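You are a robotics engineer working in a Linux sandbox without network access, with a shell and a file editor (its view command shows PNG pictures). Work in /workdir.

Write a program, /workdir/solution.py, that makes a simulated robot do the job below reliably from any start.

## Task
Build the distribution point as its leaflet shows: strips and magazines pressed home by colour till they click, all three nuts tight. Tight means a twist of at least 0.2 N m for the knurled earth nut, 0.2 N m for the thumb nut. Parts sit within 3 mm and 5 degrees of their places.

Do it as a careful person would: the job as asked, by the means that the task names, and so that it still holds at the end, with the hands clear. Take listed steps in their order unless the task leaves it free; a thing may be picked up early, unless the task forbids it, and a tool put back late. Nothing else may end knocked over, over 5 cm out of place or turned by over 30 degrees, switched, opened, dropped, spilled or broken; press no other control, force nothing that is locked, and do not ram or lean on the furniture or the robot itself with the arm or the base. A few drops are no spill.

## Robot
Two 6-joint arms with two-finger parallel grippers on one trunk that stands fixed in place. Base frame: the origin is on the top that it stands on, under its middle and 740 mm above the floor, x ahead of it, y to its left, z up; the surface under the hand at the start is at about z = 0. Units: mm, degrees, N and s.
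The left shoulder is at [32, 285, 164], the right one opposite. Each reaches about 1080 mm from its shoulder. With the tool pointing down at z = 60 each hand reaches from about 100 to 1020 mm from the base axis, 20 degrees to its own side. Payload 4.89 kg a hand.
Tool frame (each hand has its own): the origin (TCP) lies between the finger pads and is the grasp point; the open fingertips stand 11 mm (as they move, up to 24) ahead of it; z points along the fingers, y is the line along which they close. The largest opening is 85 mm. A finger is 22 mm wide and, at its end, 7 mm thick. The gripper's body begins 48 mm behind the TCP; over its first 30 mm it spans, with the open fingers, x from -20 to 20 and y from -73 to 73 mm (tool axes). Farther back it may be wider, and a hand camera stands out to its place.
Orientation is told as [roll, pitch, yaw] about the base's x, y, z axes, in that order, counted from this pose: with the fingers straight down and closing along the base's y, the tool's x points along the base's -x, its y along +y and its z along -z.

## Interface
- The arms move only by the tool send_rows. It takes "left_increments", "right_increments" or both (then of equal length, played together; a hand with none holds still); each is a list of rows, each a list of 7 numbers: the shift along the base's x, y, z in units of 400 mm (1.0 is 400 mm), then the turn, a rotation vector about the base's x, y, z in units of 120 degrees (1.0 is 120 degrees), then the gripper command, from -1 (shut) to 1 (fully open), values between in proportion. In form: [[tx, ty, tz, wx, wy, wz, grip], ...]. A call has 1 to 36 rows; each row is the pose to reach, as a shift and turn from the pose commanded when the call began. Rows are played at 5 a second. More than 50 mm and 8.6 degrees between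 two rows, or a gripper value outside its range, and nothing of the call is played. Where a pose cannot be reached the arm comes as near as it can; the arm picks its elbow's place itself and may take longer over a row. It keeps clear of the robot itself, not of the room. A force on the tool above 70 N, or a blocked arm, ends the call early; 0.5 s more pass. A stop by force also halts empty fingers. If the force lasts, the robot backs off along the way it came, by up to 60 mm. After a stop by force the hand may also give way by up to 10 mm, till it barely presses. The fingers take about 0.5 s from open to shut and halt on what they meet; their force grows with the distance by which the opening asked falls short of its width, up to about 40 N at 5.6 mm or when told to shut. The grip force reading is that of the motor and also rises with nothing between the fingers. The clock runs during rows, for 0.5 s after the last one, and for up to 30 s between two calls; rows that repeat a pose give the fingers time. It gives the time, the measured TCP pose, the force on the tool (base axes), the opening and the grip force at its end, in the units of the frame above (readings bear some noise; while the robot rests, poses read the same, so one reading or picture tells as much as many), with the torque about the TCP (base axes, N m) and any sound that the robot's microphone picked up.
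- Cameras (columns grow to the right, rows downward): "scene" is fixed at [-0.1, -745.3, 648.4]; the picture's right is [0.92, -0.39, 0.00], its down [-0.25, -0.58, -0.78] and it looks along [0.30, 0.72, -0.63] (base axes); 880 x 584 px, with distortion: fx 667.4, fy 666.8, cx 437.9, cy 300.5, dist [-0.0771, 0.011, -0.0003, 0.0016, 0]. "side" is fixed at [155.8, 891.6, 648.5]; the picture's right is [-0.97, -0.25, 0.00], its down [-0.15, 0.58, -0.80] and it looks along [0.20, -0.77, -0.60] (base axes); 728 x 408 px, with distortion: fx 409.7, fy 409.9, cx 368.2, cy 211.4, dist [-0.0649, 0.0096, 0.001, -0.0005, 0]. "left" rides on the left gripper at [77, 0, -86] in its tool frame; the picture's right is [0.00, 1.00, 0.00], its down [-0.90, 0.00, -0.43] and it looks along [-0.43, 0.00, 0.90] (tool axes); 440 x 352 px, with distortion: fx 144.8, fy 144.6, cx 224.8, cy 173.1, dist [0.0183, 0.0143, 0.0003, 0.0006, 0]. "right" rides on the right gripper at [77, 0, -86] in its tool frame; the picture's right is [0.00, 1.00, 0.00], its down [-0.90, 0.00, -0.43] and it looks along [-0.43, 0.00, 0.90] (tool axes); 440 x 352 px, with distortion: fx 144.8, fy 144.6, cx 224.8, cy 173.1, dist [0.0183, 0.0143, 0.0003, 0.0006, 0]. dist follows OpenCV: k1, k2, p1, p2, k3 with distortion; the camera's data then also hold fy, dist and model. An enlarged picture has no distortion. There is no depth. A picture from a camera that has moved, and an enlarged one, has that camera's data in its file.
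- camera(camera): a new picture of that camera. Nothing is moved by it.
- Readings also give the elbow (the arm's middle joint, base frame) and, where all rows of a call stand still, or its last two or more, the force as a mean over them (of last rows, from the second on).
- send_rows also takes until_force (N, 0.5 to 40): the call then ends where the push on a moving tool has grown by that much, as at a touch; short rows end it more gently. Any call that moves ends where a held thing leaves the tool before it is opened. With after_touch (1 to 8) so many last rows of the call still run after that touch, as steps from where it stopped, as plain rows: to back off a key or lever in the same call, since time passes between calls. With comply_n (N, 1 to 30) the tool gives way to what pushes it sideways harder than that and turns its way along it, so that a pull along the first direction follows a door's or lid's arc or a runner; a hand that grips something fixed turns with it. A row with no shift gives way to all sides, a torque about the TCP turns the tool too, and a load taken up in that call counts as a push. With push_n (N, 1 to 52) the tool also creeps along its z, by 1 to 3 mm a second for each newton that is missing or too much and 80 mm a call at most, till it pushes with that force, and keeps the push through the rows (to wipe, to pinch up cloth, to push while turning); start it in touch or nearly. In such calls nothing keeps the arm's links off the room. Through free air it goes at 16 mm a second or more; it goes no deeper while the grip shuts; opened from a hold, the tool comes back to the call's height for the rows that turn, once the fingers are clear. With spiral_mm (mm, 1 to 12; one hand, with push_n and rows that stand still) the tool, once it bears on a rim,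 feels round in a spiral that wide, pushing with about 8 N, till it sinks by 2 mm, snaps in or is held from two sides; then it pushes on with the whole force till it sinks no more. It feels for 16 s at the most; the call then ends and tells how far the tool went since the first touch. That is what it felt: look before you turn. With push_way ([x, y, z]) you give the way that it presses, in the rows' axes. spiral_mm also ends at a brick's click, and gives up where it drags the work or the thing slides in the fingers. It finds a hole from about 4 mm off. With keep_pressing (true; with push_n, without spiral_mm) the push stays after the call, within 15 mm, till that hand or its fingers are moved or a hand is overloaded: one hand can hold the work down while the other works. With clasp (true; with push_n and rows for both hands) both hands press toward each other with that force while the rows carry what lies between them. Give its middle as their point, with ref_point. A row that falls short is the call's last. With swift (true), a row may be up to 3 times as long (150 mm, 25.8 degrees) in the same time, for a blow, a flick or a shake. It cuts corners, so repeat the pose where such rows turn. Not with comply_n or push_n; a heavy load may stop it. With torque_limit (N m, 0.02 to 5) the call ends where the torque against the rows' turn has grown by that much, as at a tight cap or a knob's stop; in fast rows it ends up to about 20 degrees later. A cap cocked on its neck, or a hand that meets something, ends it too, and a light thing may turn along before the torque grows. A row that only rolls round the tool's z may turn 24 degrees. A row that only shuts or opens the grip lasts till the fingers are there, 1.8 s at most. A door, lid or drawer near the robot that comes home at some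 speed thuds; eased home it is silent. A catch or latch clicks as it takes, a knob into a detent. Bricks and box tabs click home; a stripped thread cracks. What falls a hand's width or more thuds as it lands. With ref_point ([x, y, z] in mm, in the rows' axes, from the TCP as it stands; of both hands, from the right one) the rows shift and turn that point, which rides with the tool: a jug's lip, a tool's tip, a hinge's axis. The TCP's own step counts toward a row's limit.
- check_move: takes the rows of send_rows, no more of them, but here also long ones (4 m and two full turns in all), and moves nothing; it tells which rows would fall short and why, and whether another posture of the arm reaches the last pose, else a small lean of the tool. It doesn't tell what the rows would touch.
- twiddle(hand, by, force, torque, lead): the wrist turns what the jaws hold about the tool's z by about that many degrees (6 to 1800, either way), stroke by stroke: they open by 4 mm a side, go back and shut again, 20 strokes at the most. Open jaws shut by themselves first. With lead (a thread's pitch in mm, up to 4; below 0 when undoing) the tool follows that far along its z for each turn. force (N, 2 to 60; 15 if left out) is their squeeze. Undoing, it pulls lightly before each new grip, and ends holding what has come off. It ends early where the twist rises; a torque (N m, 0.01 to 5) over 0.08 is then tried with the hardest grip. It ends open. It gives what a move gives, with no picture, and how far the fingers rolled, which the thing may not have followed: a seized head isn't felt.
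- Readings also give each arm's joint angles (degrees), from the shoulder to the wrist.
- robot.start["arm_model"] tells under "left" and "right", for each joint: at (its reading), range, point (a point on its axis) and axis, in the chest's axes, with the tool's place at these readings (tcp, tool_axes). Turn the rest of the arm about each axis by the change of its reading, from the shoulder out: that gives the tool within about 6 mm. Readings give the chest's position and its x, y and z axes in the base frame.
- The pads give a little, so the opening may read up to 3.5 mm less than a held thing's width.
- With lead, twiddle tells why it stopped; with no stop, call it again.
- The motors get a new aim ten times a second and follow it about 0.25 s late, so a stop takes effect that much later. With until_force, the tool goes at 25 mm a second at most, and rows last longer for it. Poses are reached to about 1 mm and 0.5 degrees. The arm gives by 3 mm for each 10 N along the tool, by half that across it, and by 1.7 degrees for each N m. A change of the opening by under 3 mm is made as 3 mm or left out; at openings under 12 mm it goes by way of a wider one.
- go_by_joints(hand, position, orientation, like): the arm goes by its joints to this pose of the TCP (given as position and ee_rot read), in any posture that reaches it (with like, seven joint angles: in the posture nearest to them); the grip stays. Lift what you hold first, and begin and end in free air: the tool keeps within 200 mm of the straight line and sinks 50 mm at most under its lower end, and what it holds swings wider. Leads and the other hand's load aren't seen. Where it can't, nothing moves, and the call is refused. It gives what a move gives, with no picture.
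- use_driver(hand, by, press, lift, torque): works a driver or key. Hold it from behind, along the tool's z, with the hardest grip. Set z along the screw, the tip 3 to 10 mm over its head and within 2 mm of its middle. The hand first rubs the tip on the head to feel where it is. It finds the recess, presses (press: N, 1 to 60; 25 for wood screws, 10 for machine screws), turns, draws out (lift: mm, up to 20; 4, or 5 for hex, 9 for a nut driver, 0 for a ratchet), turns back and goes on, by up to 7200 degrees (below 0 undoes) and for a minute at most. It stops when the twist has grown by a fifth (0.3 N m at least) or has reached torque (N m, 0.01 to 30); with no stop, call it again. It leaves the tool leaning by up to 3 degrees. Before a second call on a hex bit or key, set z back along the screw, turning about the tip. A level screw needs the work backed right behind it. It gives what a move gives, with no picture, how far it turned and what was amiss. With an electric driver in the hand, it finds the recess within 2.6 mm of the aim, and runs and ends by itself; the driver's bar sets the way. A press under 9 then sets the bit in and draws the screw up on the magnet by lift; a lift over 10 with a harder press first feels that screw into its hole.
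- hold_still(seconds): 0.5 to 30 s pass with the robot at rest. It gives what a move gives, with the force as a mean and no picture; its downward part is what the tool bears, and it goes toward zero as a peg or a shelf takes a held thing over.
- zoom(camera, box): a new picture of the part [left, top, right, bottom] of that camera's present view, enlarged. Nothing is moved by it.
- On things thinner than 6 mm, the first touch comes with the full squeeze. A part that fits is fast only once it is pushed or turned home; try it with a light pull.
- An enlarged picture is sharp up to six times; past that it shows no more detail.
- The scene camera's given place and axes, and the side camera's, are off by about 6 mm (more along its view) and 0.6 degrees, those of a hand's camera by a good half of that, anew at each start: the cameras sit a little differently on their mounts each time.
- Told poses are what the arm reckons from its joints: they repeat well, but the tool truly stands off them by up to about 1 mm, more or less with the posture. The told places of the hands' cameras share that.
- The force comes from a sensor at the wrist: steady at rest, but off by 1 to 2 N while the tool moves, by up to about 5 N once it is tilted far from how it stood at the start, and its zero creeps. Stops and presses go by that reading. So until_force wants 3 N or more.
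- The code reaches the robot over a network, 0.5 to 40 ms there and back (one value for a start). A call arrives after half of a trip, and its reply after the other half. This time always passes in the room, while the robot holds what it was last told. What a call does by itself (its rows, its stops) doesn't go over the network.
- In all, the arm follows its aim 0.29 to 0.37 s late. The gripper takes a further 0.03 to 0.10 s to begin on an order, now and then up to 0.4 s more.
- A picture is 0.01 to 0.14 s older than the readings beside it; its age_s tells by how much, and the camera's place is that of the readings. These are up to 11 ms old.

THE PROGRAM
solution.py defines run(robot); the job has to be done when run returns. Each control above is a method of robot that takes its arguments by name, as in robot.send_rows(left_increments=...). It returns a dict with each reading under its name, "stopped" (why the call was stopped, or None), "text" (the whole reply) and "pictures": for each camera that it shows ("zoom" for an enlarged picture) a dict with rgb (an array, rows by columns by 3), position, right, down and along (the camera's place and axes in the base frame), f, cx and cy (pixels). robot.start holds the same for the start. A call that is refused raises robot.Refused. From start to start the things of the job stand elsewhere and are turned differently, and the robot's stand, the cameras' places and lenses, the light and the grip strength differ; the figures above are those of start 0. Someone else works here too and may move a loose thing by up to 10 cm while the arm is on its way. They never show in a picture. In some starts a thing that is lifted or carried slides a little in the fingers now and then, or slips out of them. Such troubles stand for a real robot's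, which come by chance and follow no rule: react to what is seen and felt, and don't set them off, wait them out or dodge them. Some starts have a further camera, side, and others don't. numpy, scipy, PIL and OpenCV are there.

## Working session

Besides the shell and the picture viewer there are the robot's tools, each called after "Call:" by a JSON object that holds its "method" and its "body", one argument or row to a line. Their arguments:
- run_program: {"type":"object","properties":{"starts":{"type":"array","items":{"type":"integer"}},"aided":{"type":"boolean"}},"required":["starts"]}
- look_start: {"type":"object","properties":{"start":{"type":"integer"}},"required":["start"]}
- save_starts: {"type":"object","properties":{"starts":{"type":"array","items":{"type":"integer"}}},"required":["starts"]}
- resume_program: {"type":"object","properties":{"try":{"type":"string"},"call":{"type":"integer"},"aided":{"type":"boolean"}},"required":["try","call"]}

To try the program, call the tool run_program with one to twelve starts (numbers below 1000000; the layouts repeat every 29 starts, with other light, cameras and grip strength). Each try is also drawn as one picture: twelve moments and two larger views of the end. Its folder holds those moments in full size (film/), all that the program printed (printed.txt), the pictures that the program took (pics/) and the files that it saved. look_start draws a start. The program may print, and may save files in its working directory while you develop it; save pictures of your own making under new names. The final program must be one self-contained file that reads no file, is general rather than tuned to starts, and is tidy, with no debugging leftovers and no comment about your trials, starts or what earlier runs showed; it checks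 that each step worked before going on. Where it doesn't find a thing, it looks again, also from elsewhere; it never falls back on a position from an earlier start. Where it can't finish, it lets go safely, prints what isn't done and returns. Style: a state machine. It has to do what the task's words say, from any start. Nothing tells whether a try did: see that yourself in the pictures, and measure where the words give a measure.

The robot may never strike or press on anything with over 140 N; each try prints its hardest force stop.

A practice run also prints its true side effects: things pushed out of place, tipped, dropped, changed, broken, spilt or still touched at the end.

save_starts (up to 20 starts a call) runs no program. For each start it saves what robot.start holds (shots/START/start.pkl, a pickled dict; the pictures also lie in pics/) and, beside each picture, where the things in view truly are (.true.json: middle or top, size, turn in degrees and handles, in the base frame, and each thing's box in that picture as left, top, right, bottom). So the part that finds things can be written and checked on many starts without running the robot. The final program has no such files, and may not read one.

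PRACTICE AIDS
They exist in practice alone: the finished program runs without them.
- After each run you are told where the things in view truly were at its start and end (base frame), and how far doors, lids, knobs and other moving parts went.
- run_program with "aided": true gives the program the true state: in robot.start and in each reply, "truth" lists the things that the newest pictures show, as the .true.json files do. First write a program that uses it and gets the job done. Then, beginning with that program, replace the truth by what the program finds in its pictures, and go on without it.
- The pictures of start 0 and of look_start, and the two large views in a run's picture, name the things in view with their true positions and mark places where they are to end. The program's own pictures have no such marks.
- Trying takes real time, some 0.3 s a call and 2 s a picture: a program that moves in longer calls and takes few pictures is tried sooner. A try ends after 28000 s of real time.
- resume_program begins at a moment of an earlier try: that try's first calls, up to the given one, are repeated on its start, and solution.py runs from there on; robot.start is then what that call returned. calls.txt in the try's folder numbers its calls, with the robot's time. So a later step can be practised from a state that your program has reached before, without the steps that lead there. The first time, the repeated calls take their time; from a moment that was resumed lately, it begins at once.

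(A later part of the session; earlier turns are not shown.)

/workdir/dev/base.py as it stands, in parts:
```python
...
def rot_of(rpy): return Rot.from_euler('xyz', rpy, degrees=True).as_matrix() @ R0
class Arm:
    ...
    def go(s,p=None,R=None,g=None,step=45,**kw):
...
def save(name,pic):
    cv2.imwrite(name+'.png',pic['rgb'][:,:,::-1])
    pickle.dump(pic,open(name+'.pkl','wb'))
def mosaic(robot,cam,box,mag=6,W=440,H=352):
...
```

View /workdir/runs/004_start0/leafA.png

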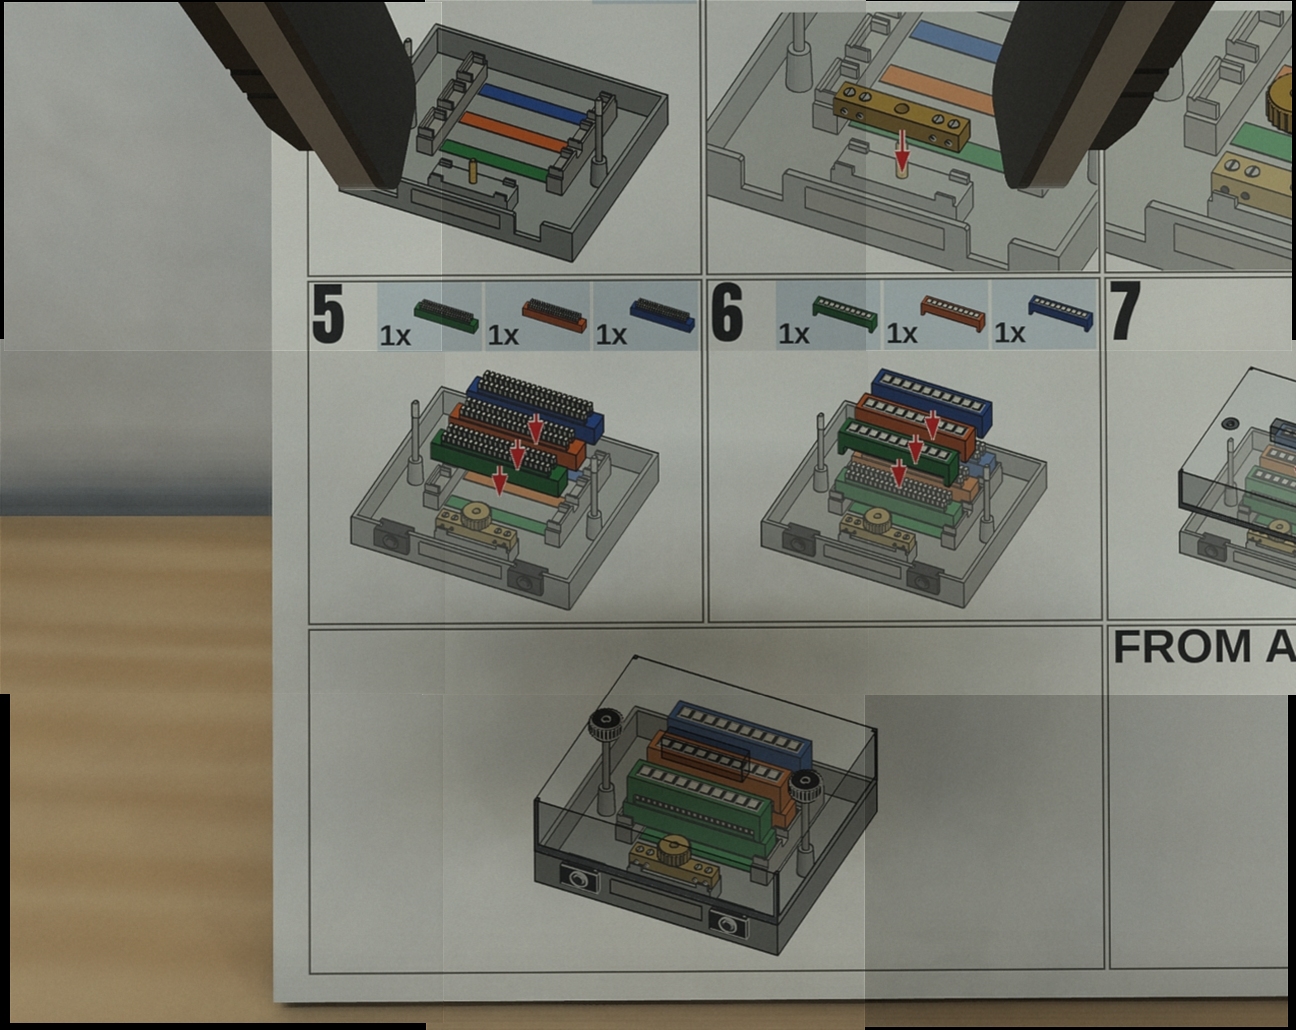

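View /workdir/runs/004_start0/leafB.png

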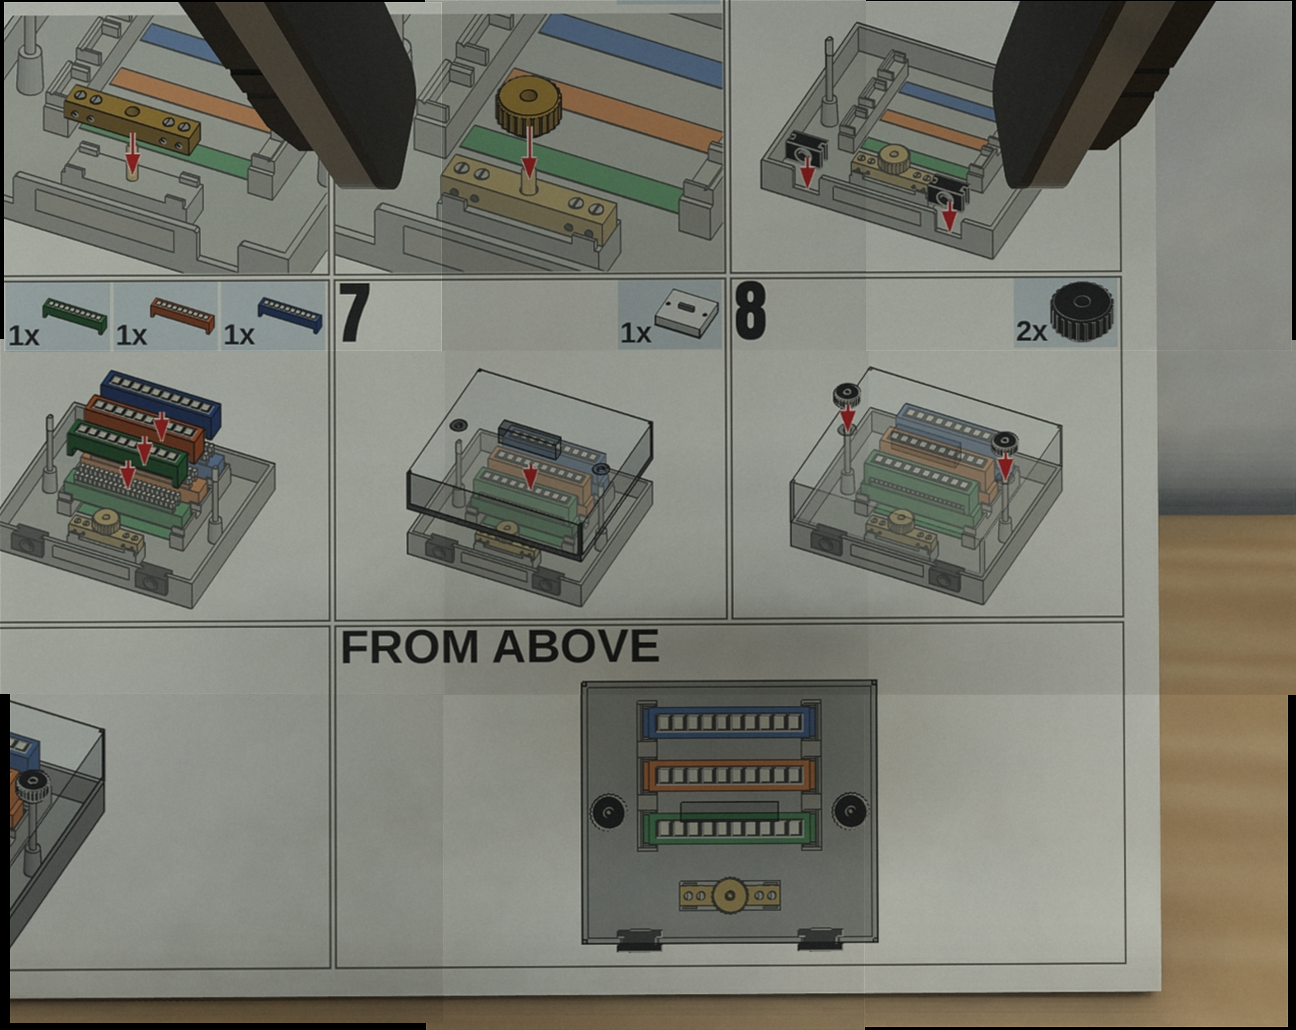

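View /workdir/runs/004_start0/caseA.png

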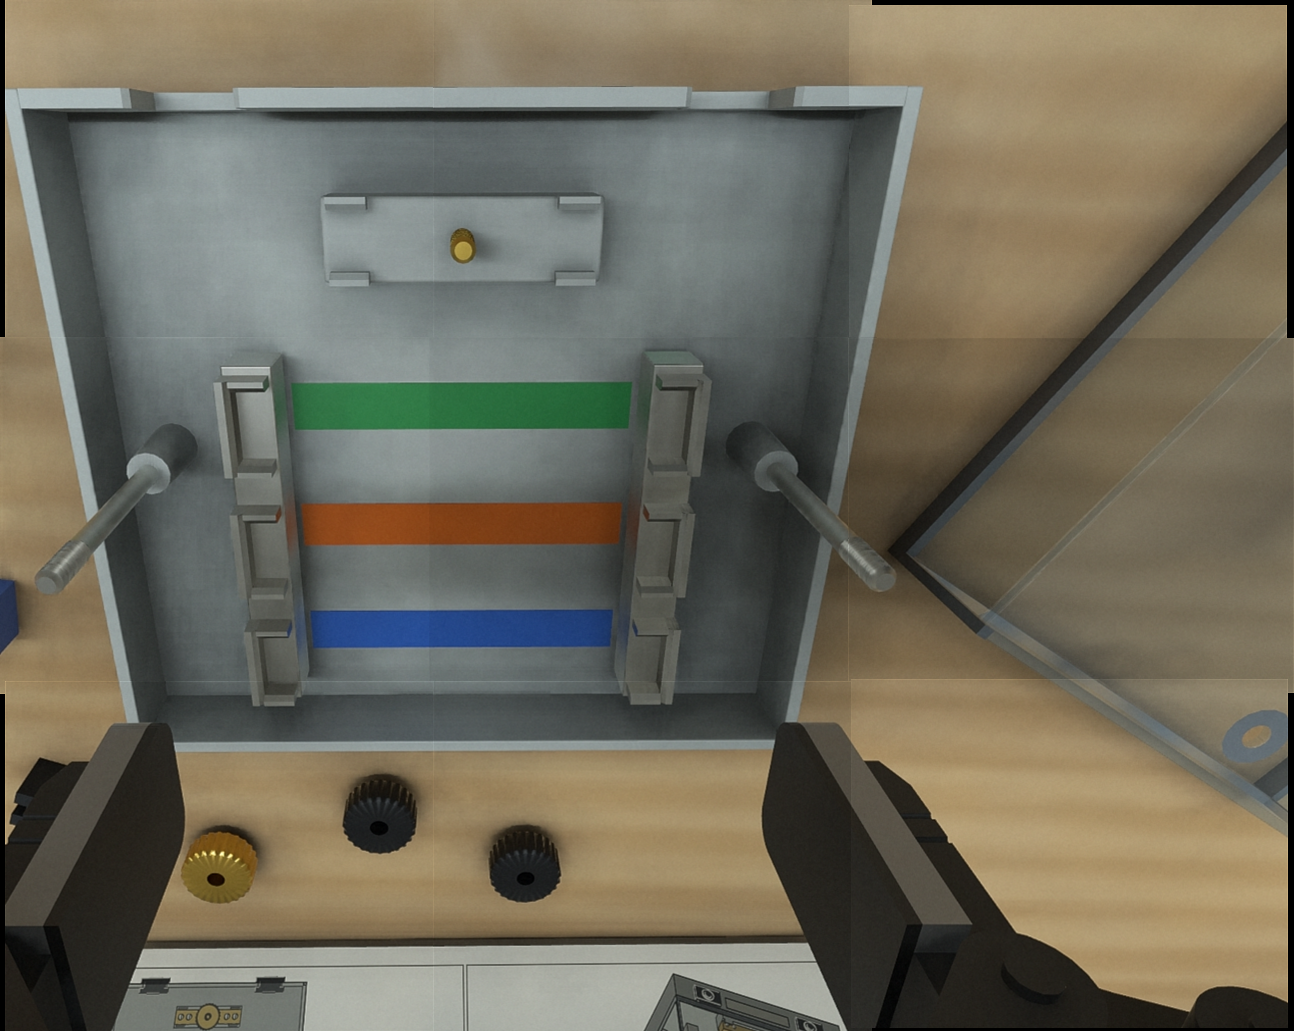

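```bash
cd /workdir; cat dev/base.py > solution.py; cat >> solution.py <<'E'
def project(pic,P):
    d=np.array(P,float)-pic['position']
    z=d@pic['along']; return np.array([pic['cx']+pic['f']*(d@pic['right'])/z, pic['cy']+pic['f']*(d@pic['down'])/z])
def shot(robot,cam,P,name,half=(70,55)):
    pic=robot.camera(camera=cam)['pictures'][cam]
    u=project(pic,P)
    q=mosaic(robot,cam,[u[0]-half[0],u[1]-half[1],u[0]+half[0],u[1]+half[1]]); save(name,q)
def view(robot,A,P,yaw,pitch,dist,name,half=(70,55)):
    R=Rot.from_euler('z',yaw,degrees=True).as_matrix()@rot_of([0,pitch,0])
    cam=R@np.array([77,0,-86.]); 
    d=R@np.array([-0.2,0,0.98])
    p=np.array(P)-d*dist-cam
    hi=max(A.p[2],p[2],150)
    A.go([A.p[0],A.p[1],hi]); A.go([p[0],p[1],hi],R); r=A.go(p)
    print(name,p.round(),r['stopped'],r[A.side+'_position'])
    shot(robot,A.side,P,name,half)
def run(robot):
    L=Arm(robot,'left'); Rr=Arm(robot,'right')
    L.go([400,391,330])
    view(robot,L,[280,391,60],0,0,260,'cover',(100,80))
    view(robot,L,[280,391,60],0,30,240,'cover2',(100,80))
    L.go([400,391,330],rot_of([0,0,0]))
    view(robot,Rr,[329,-95,16],0,0,165,'strip')
    view(robot,Rr,[329,-95,16],0,35,200,'strip2')
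    view(robot,Rr,[420,-80,10],0,0,165,'grom')
    view(robot,Rr,[428,-139,10],20,-40,160,'grom2',(35,27))
    view(robot,Rr,[351,-311,10],0,0,150,'bar',(70,27))
    view(robot,Rr,[351,-311,10],30,40,170,'bar2',(70,27))
    view(robot,Rr,[250,-378,10],70,0,160,'mag')
    view(robot,Rr,[250,-378,10],70,-40,160,'mag2')
    view(robot,Rr,[295,-198,10],90,-30,170,'mag3')
    view(robot,Rr,[124,-95,10],120,0,170,'strip3')
E
python3 - <<'E'
import cv2,numpy as np
ims=[cv2.resize(cv2.imread(f'/workdir/shots/{s}/pics/000_side.png'),(546,306),interpolation=cv2.INTER_AREA) for s in [1,3,8,10,11,14,16,17,19,20,26,28]]
cv2.imwrite('/workdir/pics/m.png',np.vstack([np.hstack(ims[i:i+3]) for i in range(0,12,3)]))
E
```

```text
(no output)
```

Call:
{"method": "run_program", "body": {
  "starts": [0]
}}

```text
start 0: the program ran to its end; ended at 69 s after 101 calls; force stops 0; side effects: none; picture: runs/005_start0/film.png
truly, at the start (base frame, mm): distribution case middle [280.0, 115.0, 49.0], turned -90.0 degrees; cable grommet middle [413.0, -28.0, 10.0], turned -111.0 degrees; cable grommet middle [428.0, -139.0, 10.0], turned -69.0 degrees; earth bar middle [351.0, -311.0, 6.0], turned -60.0 degrees; case cover middle [280.0, 391.0, 38.0], turned 147.0 degrees; terminal strip middle [329.0, -95.0, 16.0], turned -98.0 degrees; arrester magazine middle [201.0, -259.0, 14.0], turned 9.0 degrees; terminal strip middle [124.0, -95.0, 10.0], turned 31.0 degrees; arrester magazine middle [295.0, -198.0, 14.0], turned 12.0 degrees; terminal strip middle [254.0, -92.0, 16.0], turned -90.0 degrees; arrester magazine middle [250.0, -378.0, 11.0], turned 160.0 degrees; knurled earth nut middle [445.0, 23.0, 8.0], turned -93.0 degrees; thumb nut middle [445.0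, 139.0, 8.0], turned 150.0 degrees; thumb nut middle [420.0, 85.0, 8.0], turned -108.0 degrees; distribution point leaflet middle [588.0, 117.0, 133.0], turned -90.0 degrees
truly, at the end (base frame, mm): distribution case middle [280.0, 115.0, 49.0], turned -90.0 degrees; cable grommet middle [413.0, -28.0, 10.0], turned -111.0 degrees; cable grommet middle [428.0, -139.0, 10.0], turned -69.0 degrees; earth bar middle [351.0, -311.0, 6.0], turned -60.0 degrees; case cover middle [280.0, 391.0, 38.0], turned 147.0 degrees; terminal strip middle [329.0, -95.0, 16.0], turned -98.0 degrees; arrester magazine middle [201.0, -259.0, 14.0], turned 9.0 degrees; terminal strip middle [124.0, -95.0, 10.0], turned 31.0 degrees; arrester magazine middle [295.0, -198.0, 14.0], turned 12.0 degrees; terminal strip middle [254.0, -92.0, 16.0], turned -90.0 degrees; arrester magazine middle [250.0, -378.0, 11.0], turned 160.0 degrees; knurled earth nut middle [445.0, 23.0, 8.0], turned -93.0 degrees; thumb nut middle [445.0, 139.0, 8.0], turned 150.0 degrees; thumb nut middle [420.0, 85.0, 8.0], turned -108.0 degrees; scrap tray middle [335.0, 635.0, 13.0], turned -93.0 degrees; distribution point leaflet middle [588.0, 117.0, 133.0], turned -90.0 degrees
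truly, parts that move: white kit box lid flap turns from 90 (shut) to 0 (open) degrees: 0 at the start, 0 to 0 on the way, 0 at the end; white kit box right lid wing turns from 90 (shut) to 0 (open) degrees: 0 at the start, 0 to 0 on the way, 0 at the end
cover [305. 391. 229.] None [304.9, 391.6, 228.5]
cover2 [380. 391. 175.] None [379.6, 390.9, 174.1]
strip [373. -95.  92.] None [373.0, -94.8, 91.8]
strip2 [422. -95.  85.] None [422.7, -95.0, 84.9]
grom [464. -80.  86.] None [464.3, -79.8, 85.2]
grom2 [ 418. -143.   93.] None [417.4, -142.8, 93.2]
bar [ 398. -311.   71.] None [397.8, -311.2, 71.4]
bar2 [ 424. -269.   44.] None [424.5, -268.7, 44.1]
mag [ 265. -336.   81.] None [265.1, -335.3, 81.1]
mag2 [ 246. -388.   93.] None [263.9, -340.1, 145.1]
mag3 [ 295. -201.  101.] None [312.5, -153.0, 153.6]
strip3 [103. -58.  91.] None [120.0, -10.1, 142.8]
```

View /workdir/pics/m.png

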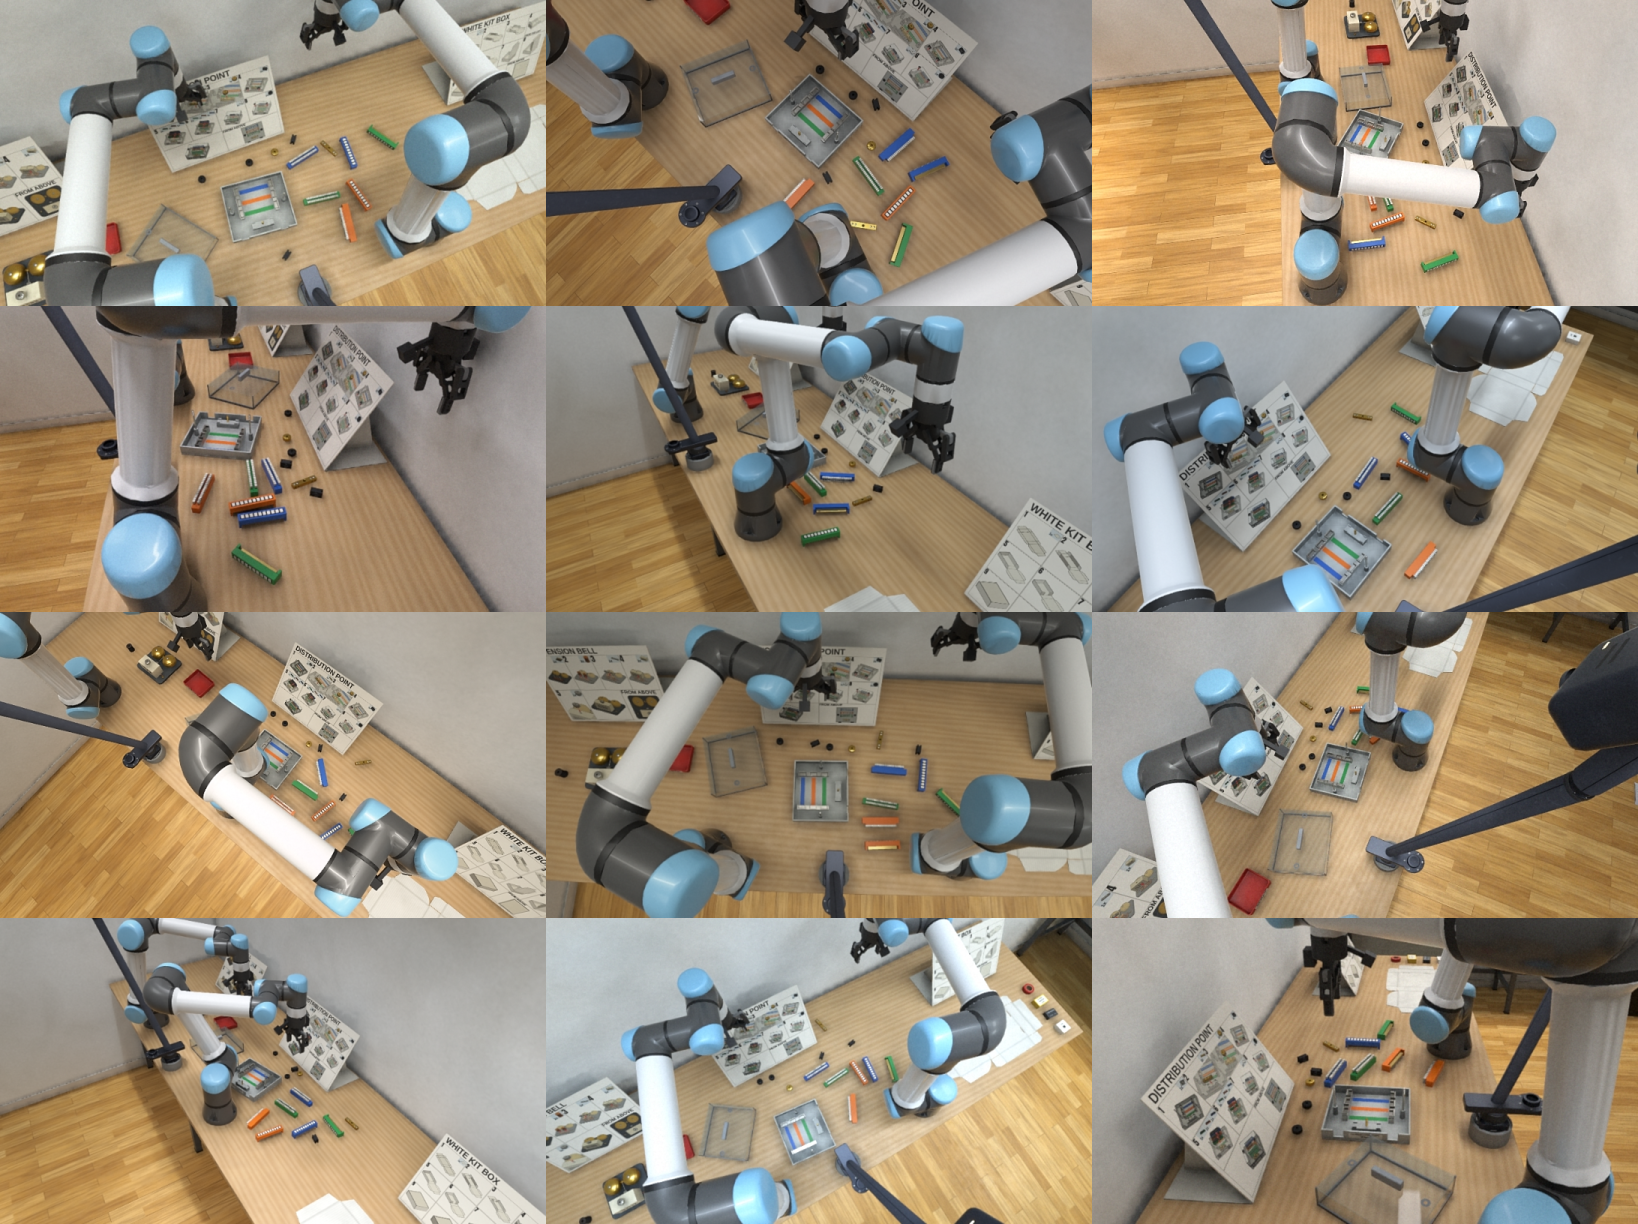

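```bash
cd /workdir/runs/005_start0; python3 - <<'E'
import cv2,numpy as np
def ld(n,w=800):
    i=cv2.imread(n+'.png'); return cv2.resize(i,(w,int(w*0.79)),interpolation=cv2.INTER_AREA) if i.shape[0]>500 else cv2.copyMakeBorder(i,0,max(0,int(w*.79)-i.shape[0]),0,max(0,w-i.shape[1]),0)[:int(w*.79),:w]
for o,ns in [('a',['cover','cover2','strip','strip2']),('b',['grom','grom2','bar','bar2']),('c',['mag','mag2','mag3','strip3'])]:
    ims=[ld(n) for n in ns]
    cv2.imwrite(f'/workdir/pics/{o}.png',np.vstack([np.hstack(ims[:2]),np.hstack(ims[2:])]))
E
```

```text
(no output)
```

View /workdir/pics/a.png

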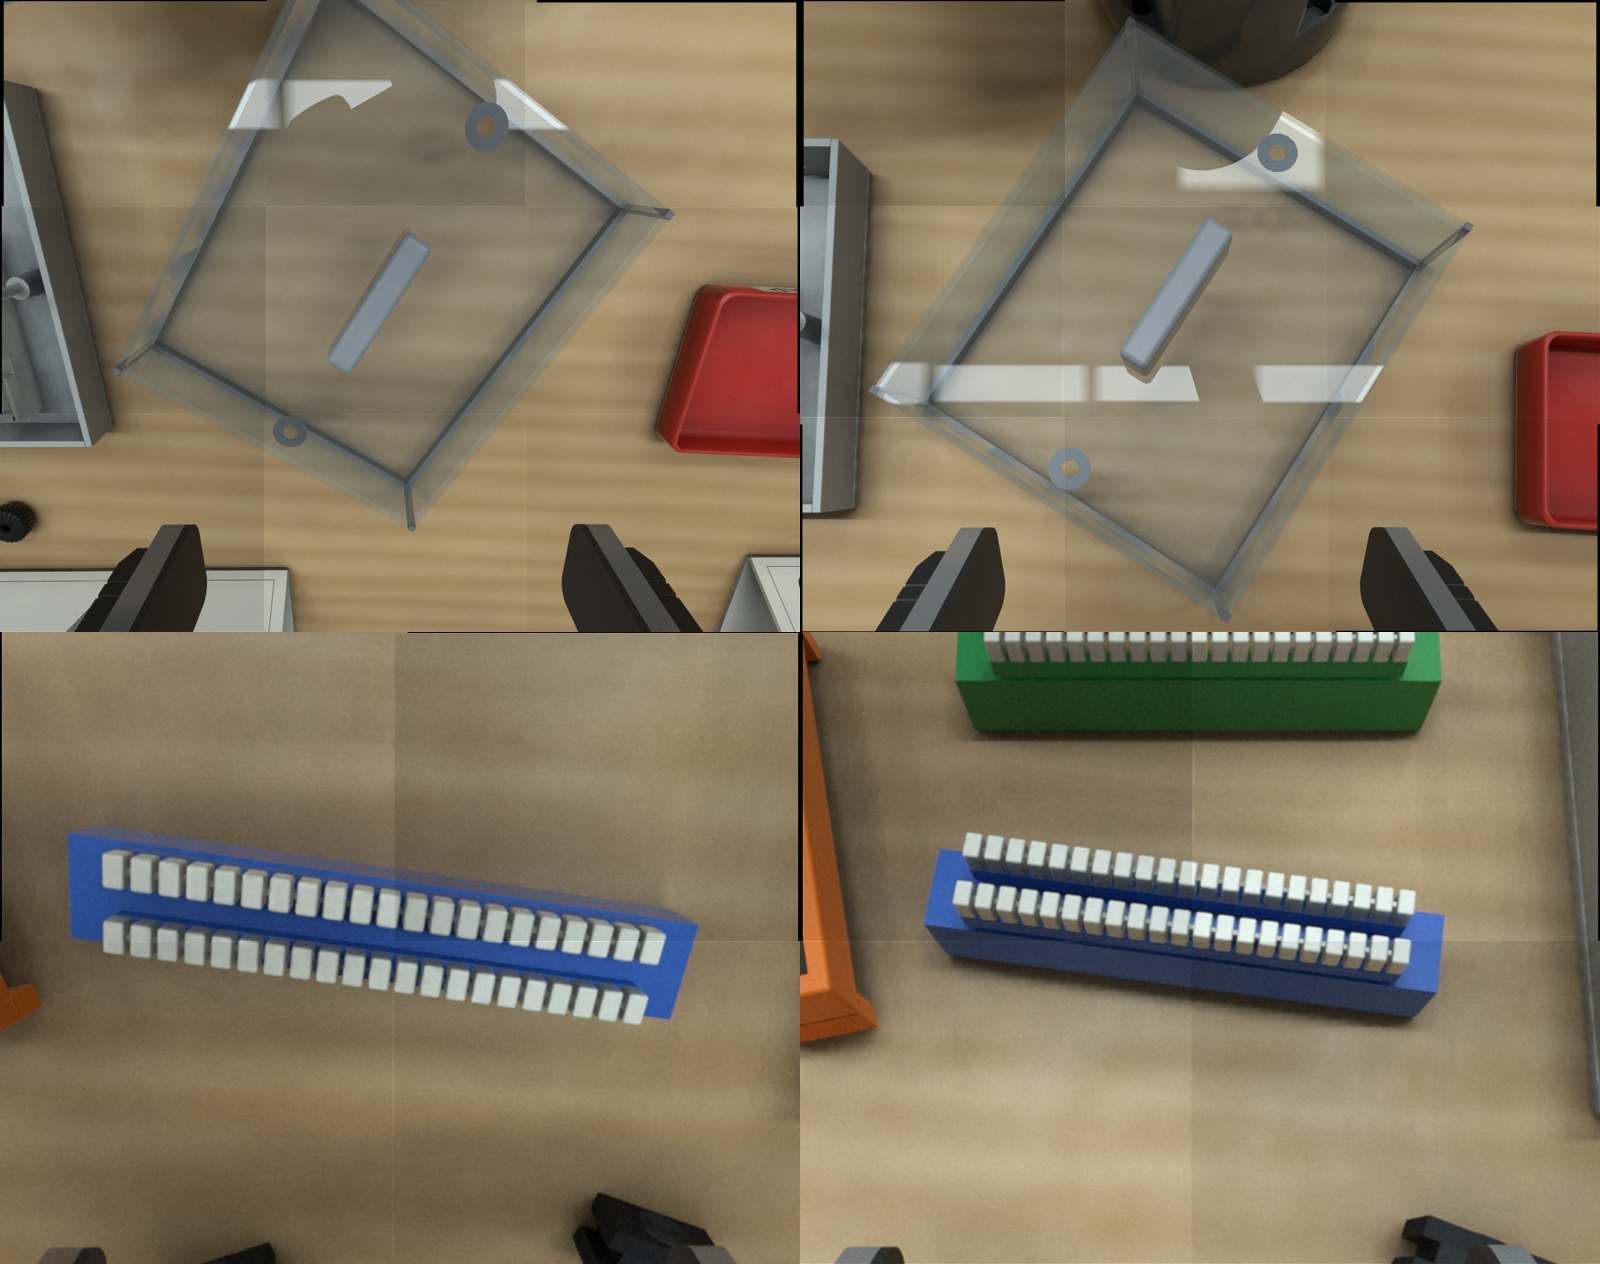

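View /workdir/pics/b.png

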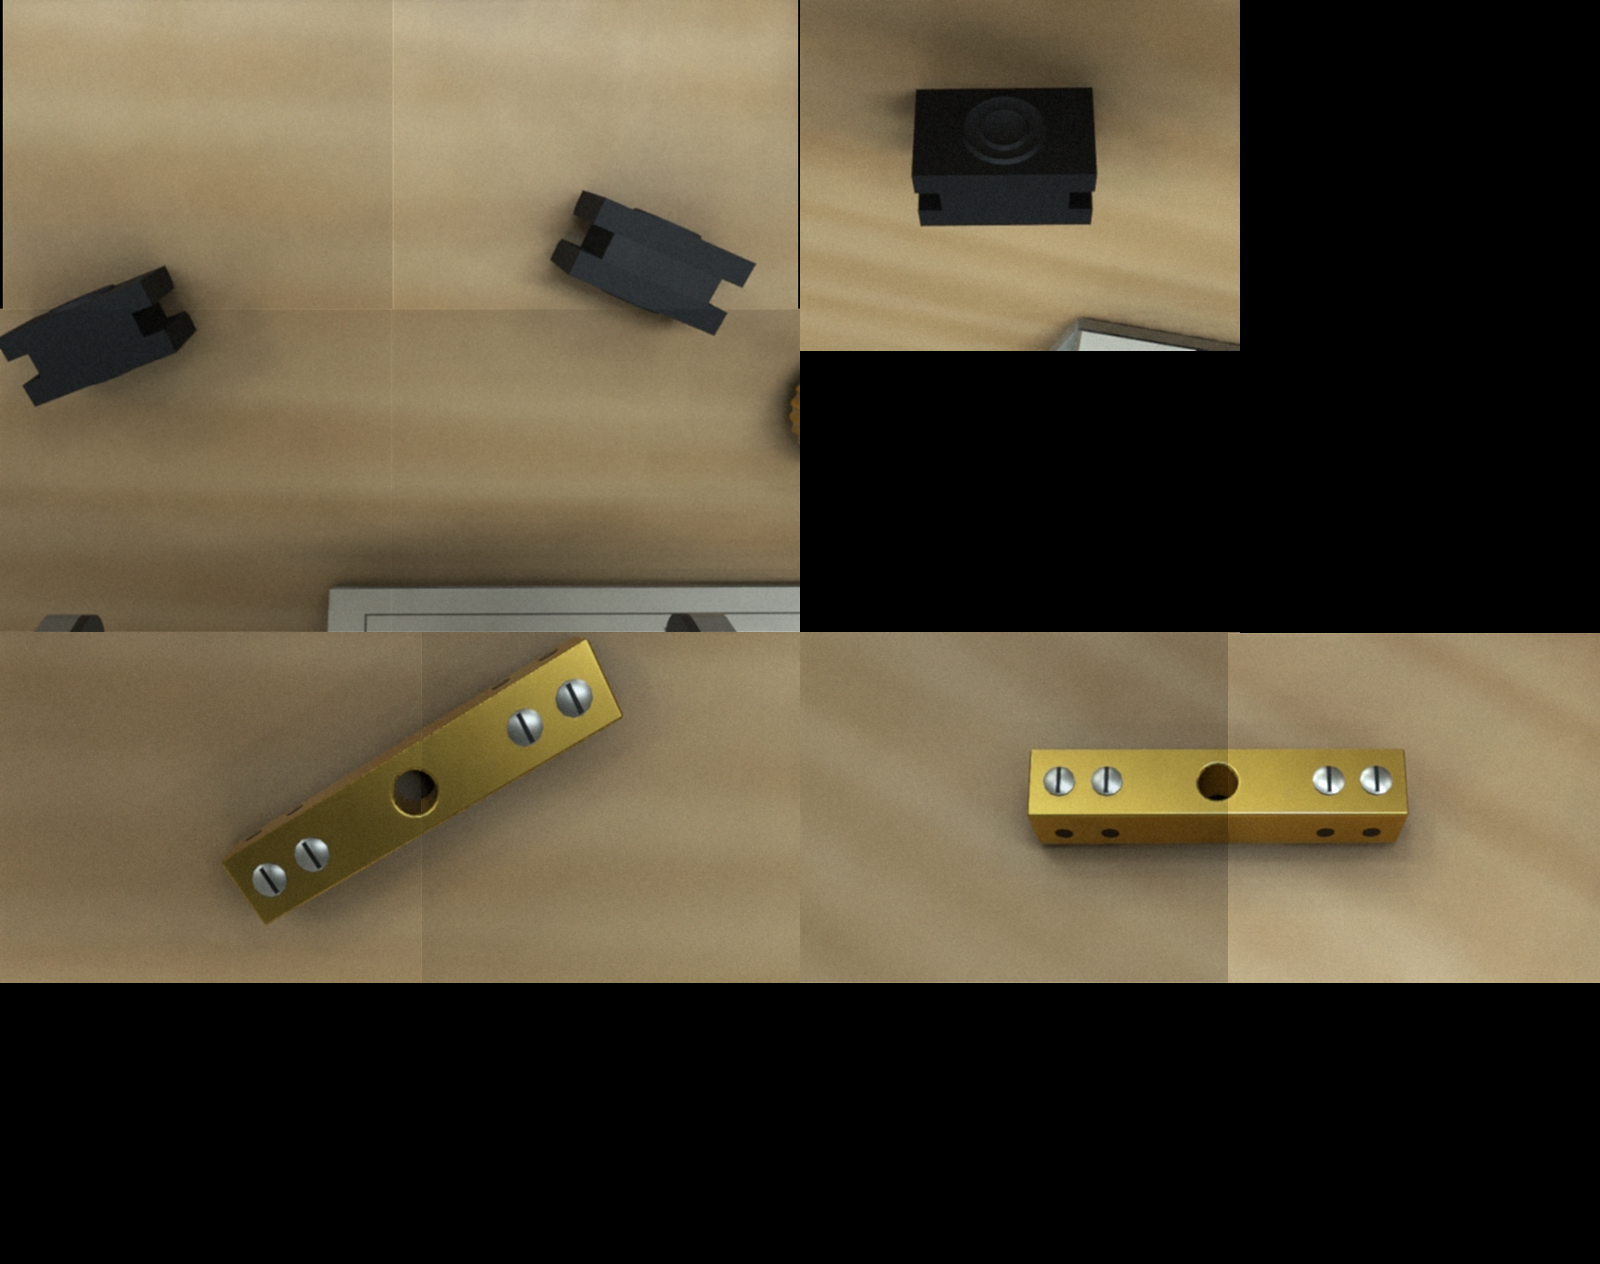

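View /workdir/pics/c.png

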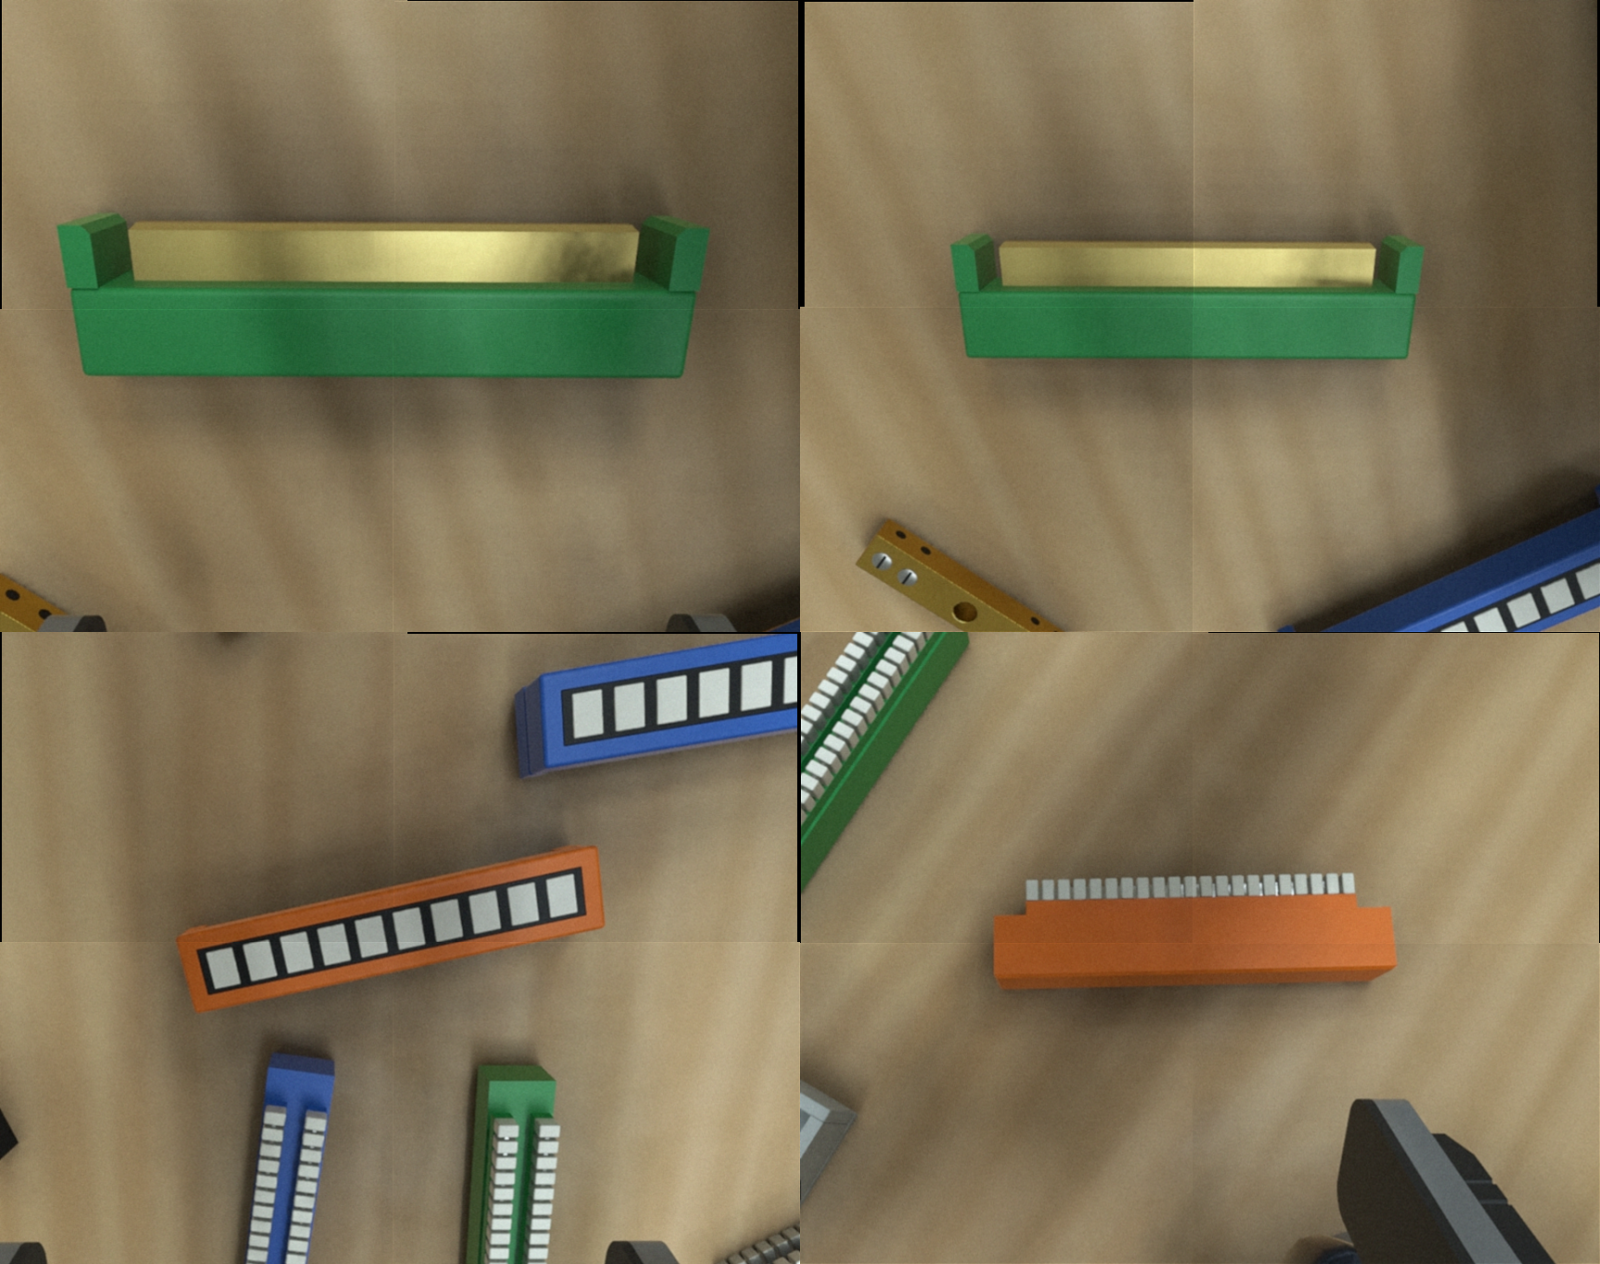

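```bash
cd /workdir; cat > dev/base.py <<'E'
import numpy as np, cv2, json, pickle, time
from scipy.spatial.transform import Rotation as Rot
R0 = np.array([[-1.,0,0],[0,1,0],[0,0,-1]])
def rot_of(rpy): return Rot.from_euler('xyz', rpy, degrees=True).as_matrix() @ R0
def Rz(a): return Rot.from_euler('z',a,degrees=True).as_matrix()
class Arm:
    def __init__(s, robot, side):
        s.robot=robot; s.side=side; s.g=1.0; s.upd(robot.start)
    def upd(s,r):
        s.last=r; s.p=np.array(r[s.side+'_position']); s.R=rot_of(r[s.side+'_ee_rot']); s.q=r[s.side+'_joint angles']; return r
    def go(s,p=None,R=None,g=None,step=45,hold=2,**kw):
        p=s.p if p is None else np.array(p,float); R=s.R if R is None else R; g=s.g if g is None else g
        rv=Rot.from_matrix(R@s.R.T).as_rotvec(degrees=True); d=p-s.p
        n=max(1,int(np.ceil(max(np.linalg.norm(d)/step,np.linalg.norm(rv)/8))))
        rows=[list(d*(i+1)/n/400)+list(rv*(i+1)/n/120)+[g] for i in range(n)]
        rows+=[rows[-1]]*hold
        t=time.time(); t0=s.last['time_s']
        r=s.robot.send_rows(**{s.side+'_increments':[[float(x) for x in r] for r in rows]},**kw)
        s.g=g; s.upd(r)
        print(s.side,'go',p.round(1),'err',(s.p-p).round(1),Rot.from_matrix(s.R@R.T).as_rotvec(degrees=True).round(2),'rows',len(rows),'t',r['time_s'],'real %.1f'%(time.time()-t),r['stopped'],s.q,r[s.side+'_width'])
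        return r
def save(name,pic):
    cv2.imwrite(name+'.png',pic['rgb'][:,:,::-1])
    pickle.dump(pic,open(name+'.pkl','wb'))
def tiles(robot,cam,box,mag=6,W=440,H=352):
    w,h=W/mag,H/mag
    nx=int(np.ceil((box[2]-box[0])/(w-2))); ny=int(np.ceil((box[3]-box[1])/(h-2)))
    pics=[]
    for j in range(ny):
        for i in range(nx):
            l=max(0,(box[0]+box[2])/2+(i-nx/2)*(w-2)); t=max(0,(box[1]+box[3])/2+(j-ny/2)*(h-2))
            pics.append(robot.zoom(camera=cam,box=[int(l),int(t),int(l+w),int(t+h)])['pictures']['zoom'])
    return pics
def stitch(pics):
    f=np.median([p['f'] for p in pics])
    x0=min(-p['cx']*f/p['f'] for p in pics); y0=min(-p['cy']*f/p['f'] for p in pics)
    x1=max((p['rgb'].shape[1]-p['cx'])*f/p['f'] for p in pics); y1=max((p['rgb'].shape[0]-p['cy'])*f/p['f'] for p in pics)
    out=np.zeros((int(y1-y0),int(x1-x0),3),np.uint8)
    for p in pics:
        k=f/p['f']; M=np.array([[k,0,-p['cx']*k-x0],[0,k,-p['cy']*k-y0]])
        w_=cv2.warpAffine(p['rgb'],M,out.shape[1::-1],flags=cv2.INTER_CUBIC)
        m=cv2.warpAffine(np.full(p['rgb'].shape[:2],255,np.uint8),M,out.shape[1::-1])==255
        out[m]=w_[m]
    q=dict(pics[0]); q.update(rgb=out,f=f,cx=-x0,cy=-y0); return q
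def project(pic,P):
    d=np.array(P,float)-pic['position']
    z=d@pic['along']; return np.stack([pic['cx']+pic['f']*(d@pic['right'])/z, pic['cy']+pic['f']*(d@pic['down'])/z],-1)
def shot(robot,A,P,name,mag=6):
    cam=A.side
    pic=robot.camera(camera=cam)['pictures'][cam]
    u=project(pic,np.atleast_2d(P))
    ps=tiles(robot,cam,list(np.maximum(u.min(0)-3,0))+list(np.minimum(u.max(0)+3,[439,351])),mag)
    q=stitch(ps); q['tiles']=ps; q['full']=pic; q['reading']={k:v for k,v in A.last.items() if k!='pictures'}; save(name,q)
def view(robot,A,P,yaw,pitch,dist,name,mag=6,hi=170):
    R=Rz(yaw)@rot_of([0,pitch,0])
    cam=R@np.array([77,0,-86.]); 
    d=R@np.array([-0.15,0,0.99])
    P=np.atleast_2d(P)
    p=P.mean(0)-d*dist-cam
    hi=max(A.p[2],p[2],hi)
    if A.p[2]<hi-1: A.go([A.p[0],A.p[1],hi])
    A.go([p[0],p[1],hi],R); r=A.go(p)
    shot(robot,A,P,name,mag)
def boxpts(c,s): return np.array([[c[0]+i*s[0]/2,c[1]+j*s[1]/2,c[2]+k*s[2]/2] for i in(-1,1) for j in(-1,1) for k in(-1,1)])
E
cat dev/base.py > solution.py; cat >> solution.py <<'E'
def run(robot):
    L=Arm(robot,'left'); Rr=Arm(robot,'right')
    t=time.time()
    L.go([400,150,330])
    C=boxpts([280,115,17],[190,214,34])
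    for i,(yaw,pitch,d) in enumerate([(0,0,250),(0,-35,250),(60,-25,250),(90,0,250),(90,-35,250),(0,35,280),(-90,-35,250),(-90,0,250),(-135,0,250)]):
        view(robot,L,C,yaw,pitch,d,'case%d'%i,hi=200)
    L.go([300,115,300])
    L.go([350,0,250],rot_of([0,0,0]))
    for g in [1,0.3,-0.2,-0.5,-1]:
        L.go(g=g,hold=3)
        shot(robot,L,L.p+np.array([[12,50,-26],[-12,-50,-26],[12,50,20],[-12,-50,20]]),'fing%+d'%(g*10),mag=6)
    L.go(g=-0.3)
    L.go([350,0,250],rot_of([0,0,0]))
    # right camera looks at the left gripper
    Rr.go([430,-300,300],rot_of([0,0,0]))
    Rr.go([350,-200,330],Rz(90)@rot_of([0,-70,0]))
    G=L.p+boxpts([0,0,60],[160,160,180])
    shot(robot,Rr,G,'gripA',mag=3)
    L.go(R=Rz(90)@rot_of([0,0,0]))
    shot(robot,Rr,G,'gripB',mag=3)
    L.go(g=1,hold=3)
    shot(robot,Rr,G,'gripC',mag=3)
    print('real',time.time()-t)
E
```

```text
(no output)
```

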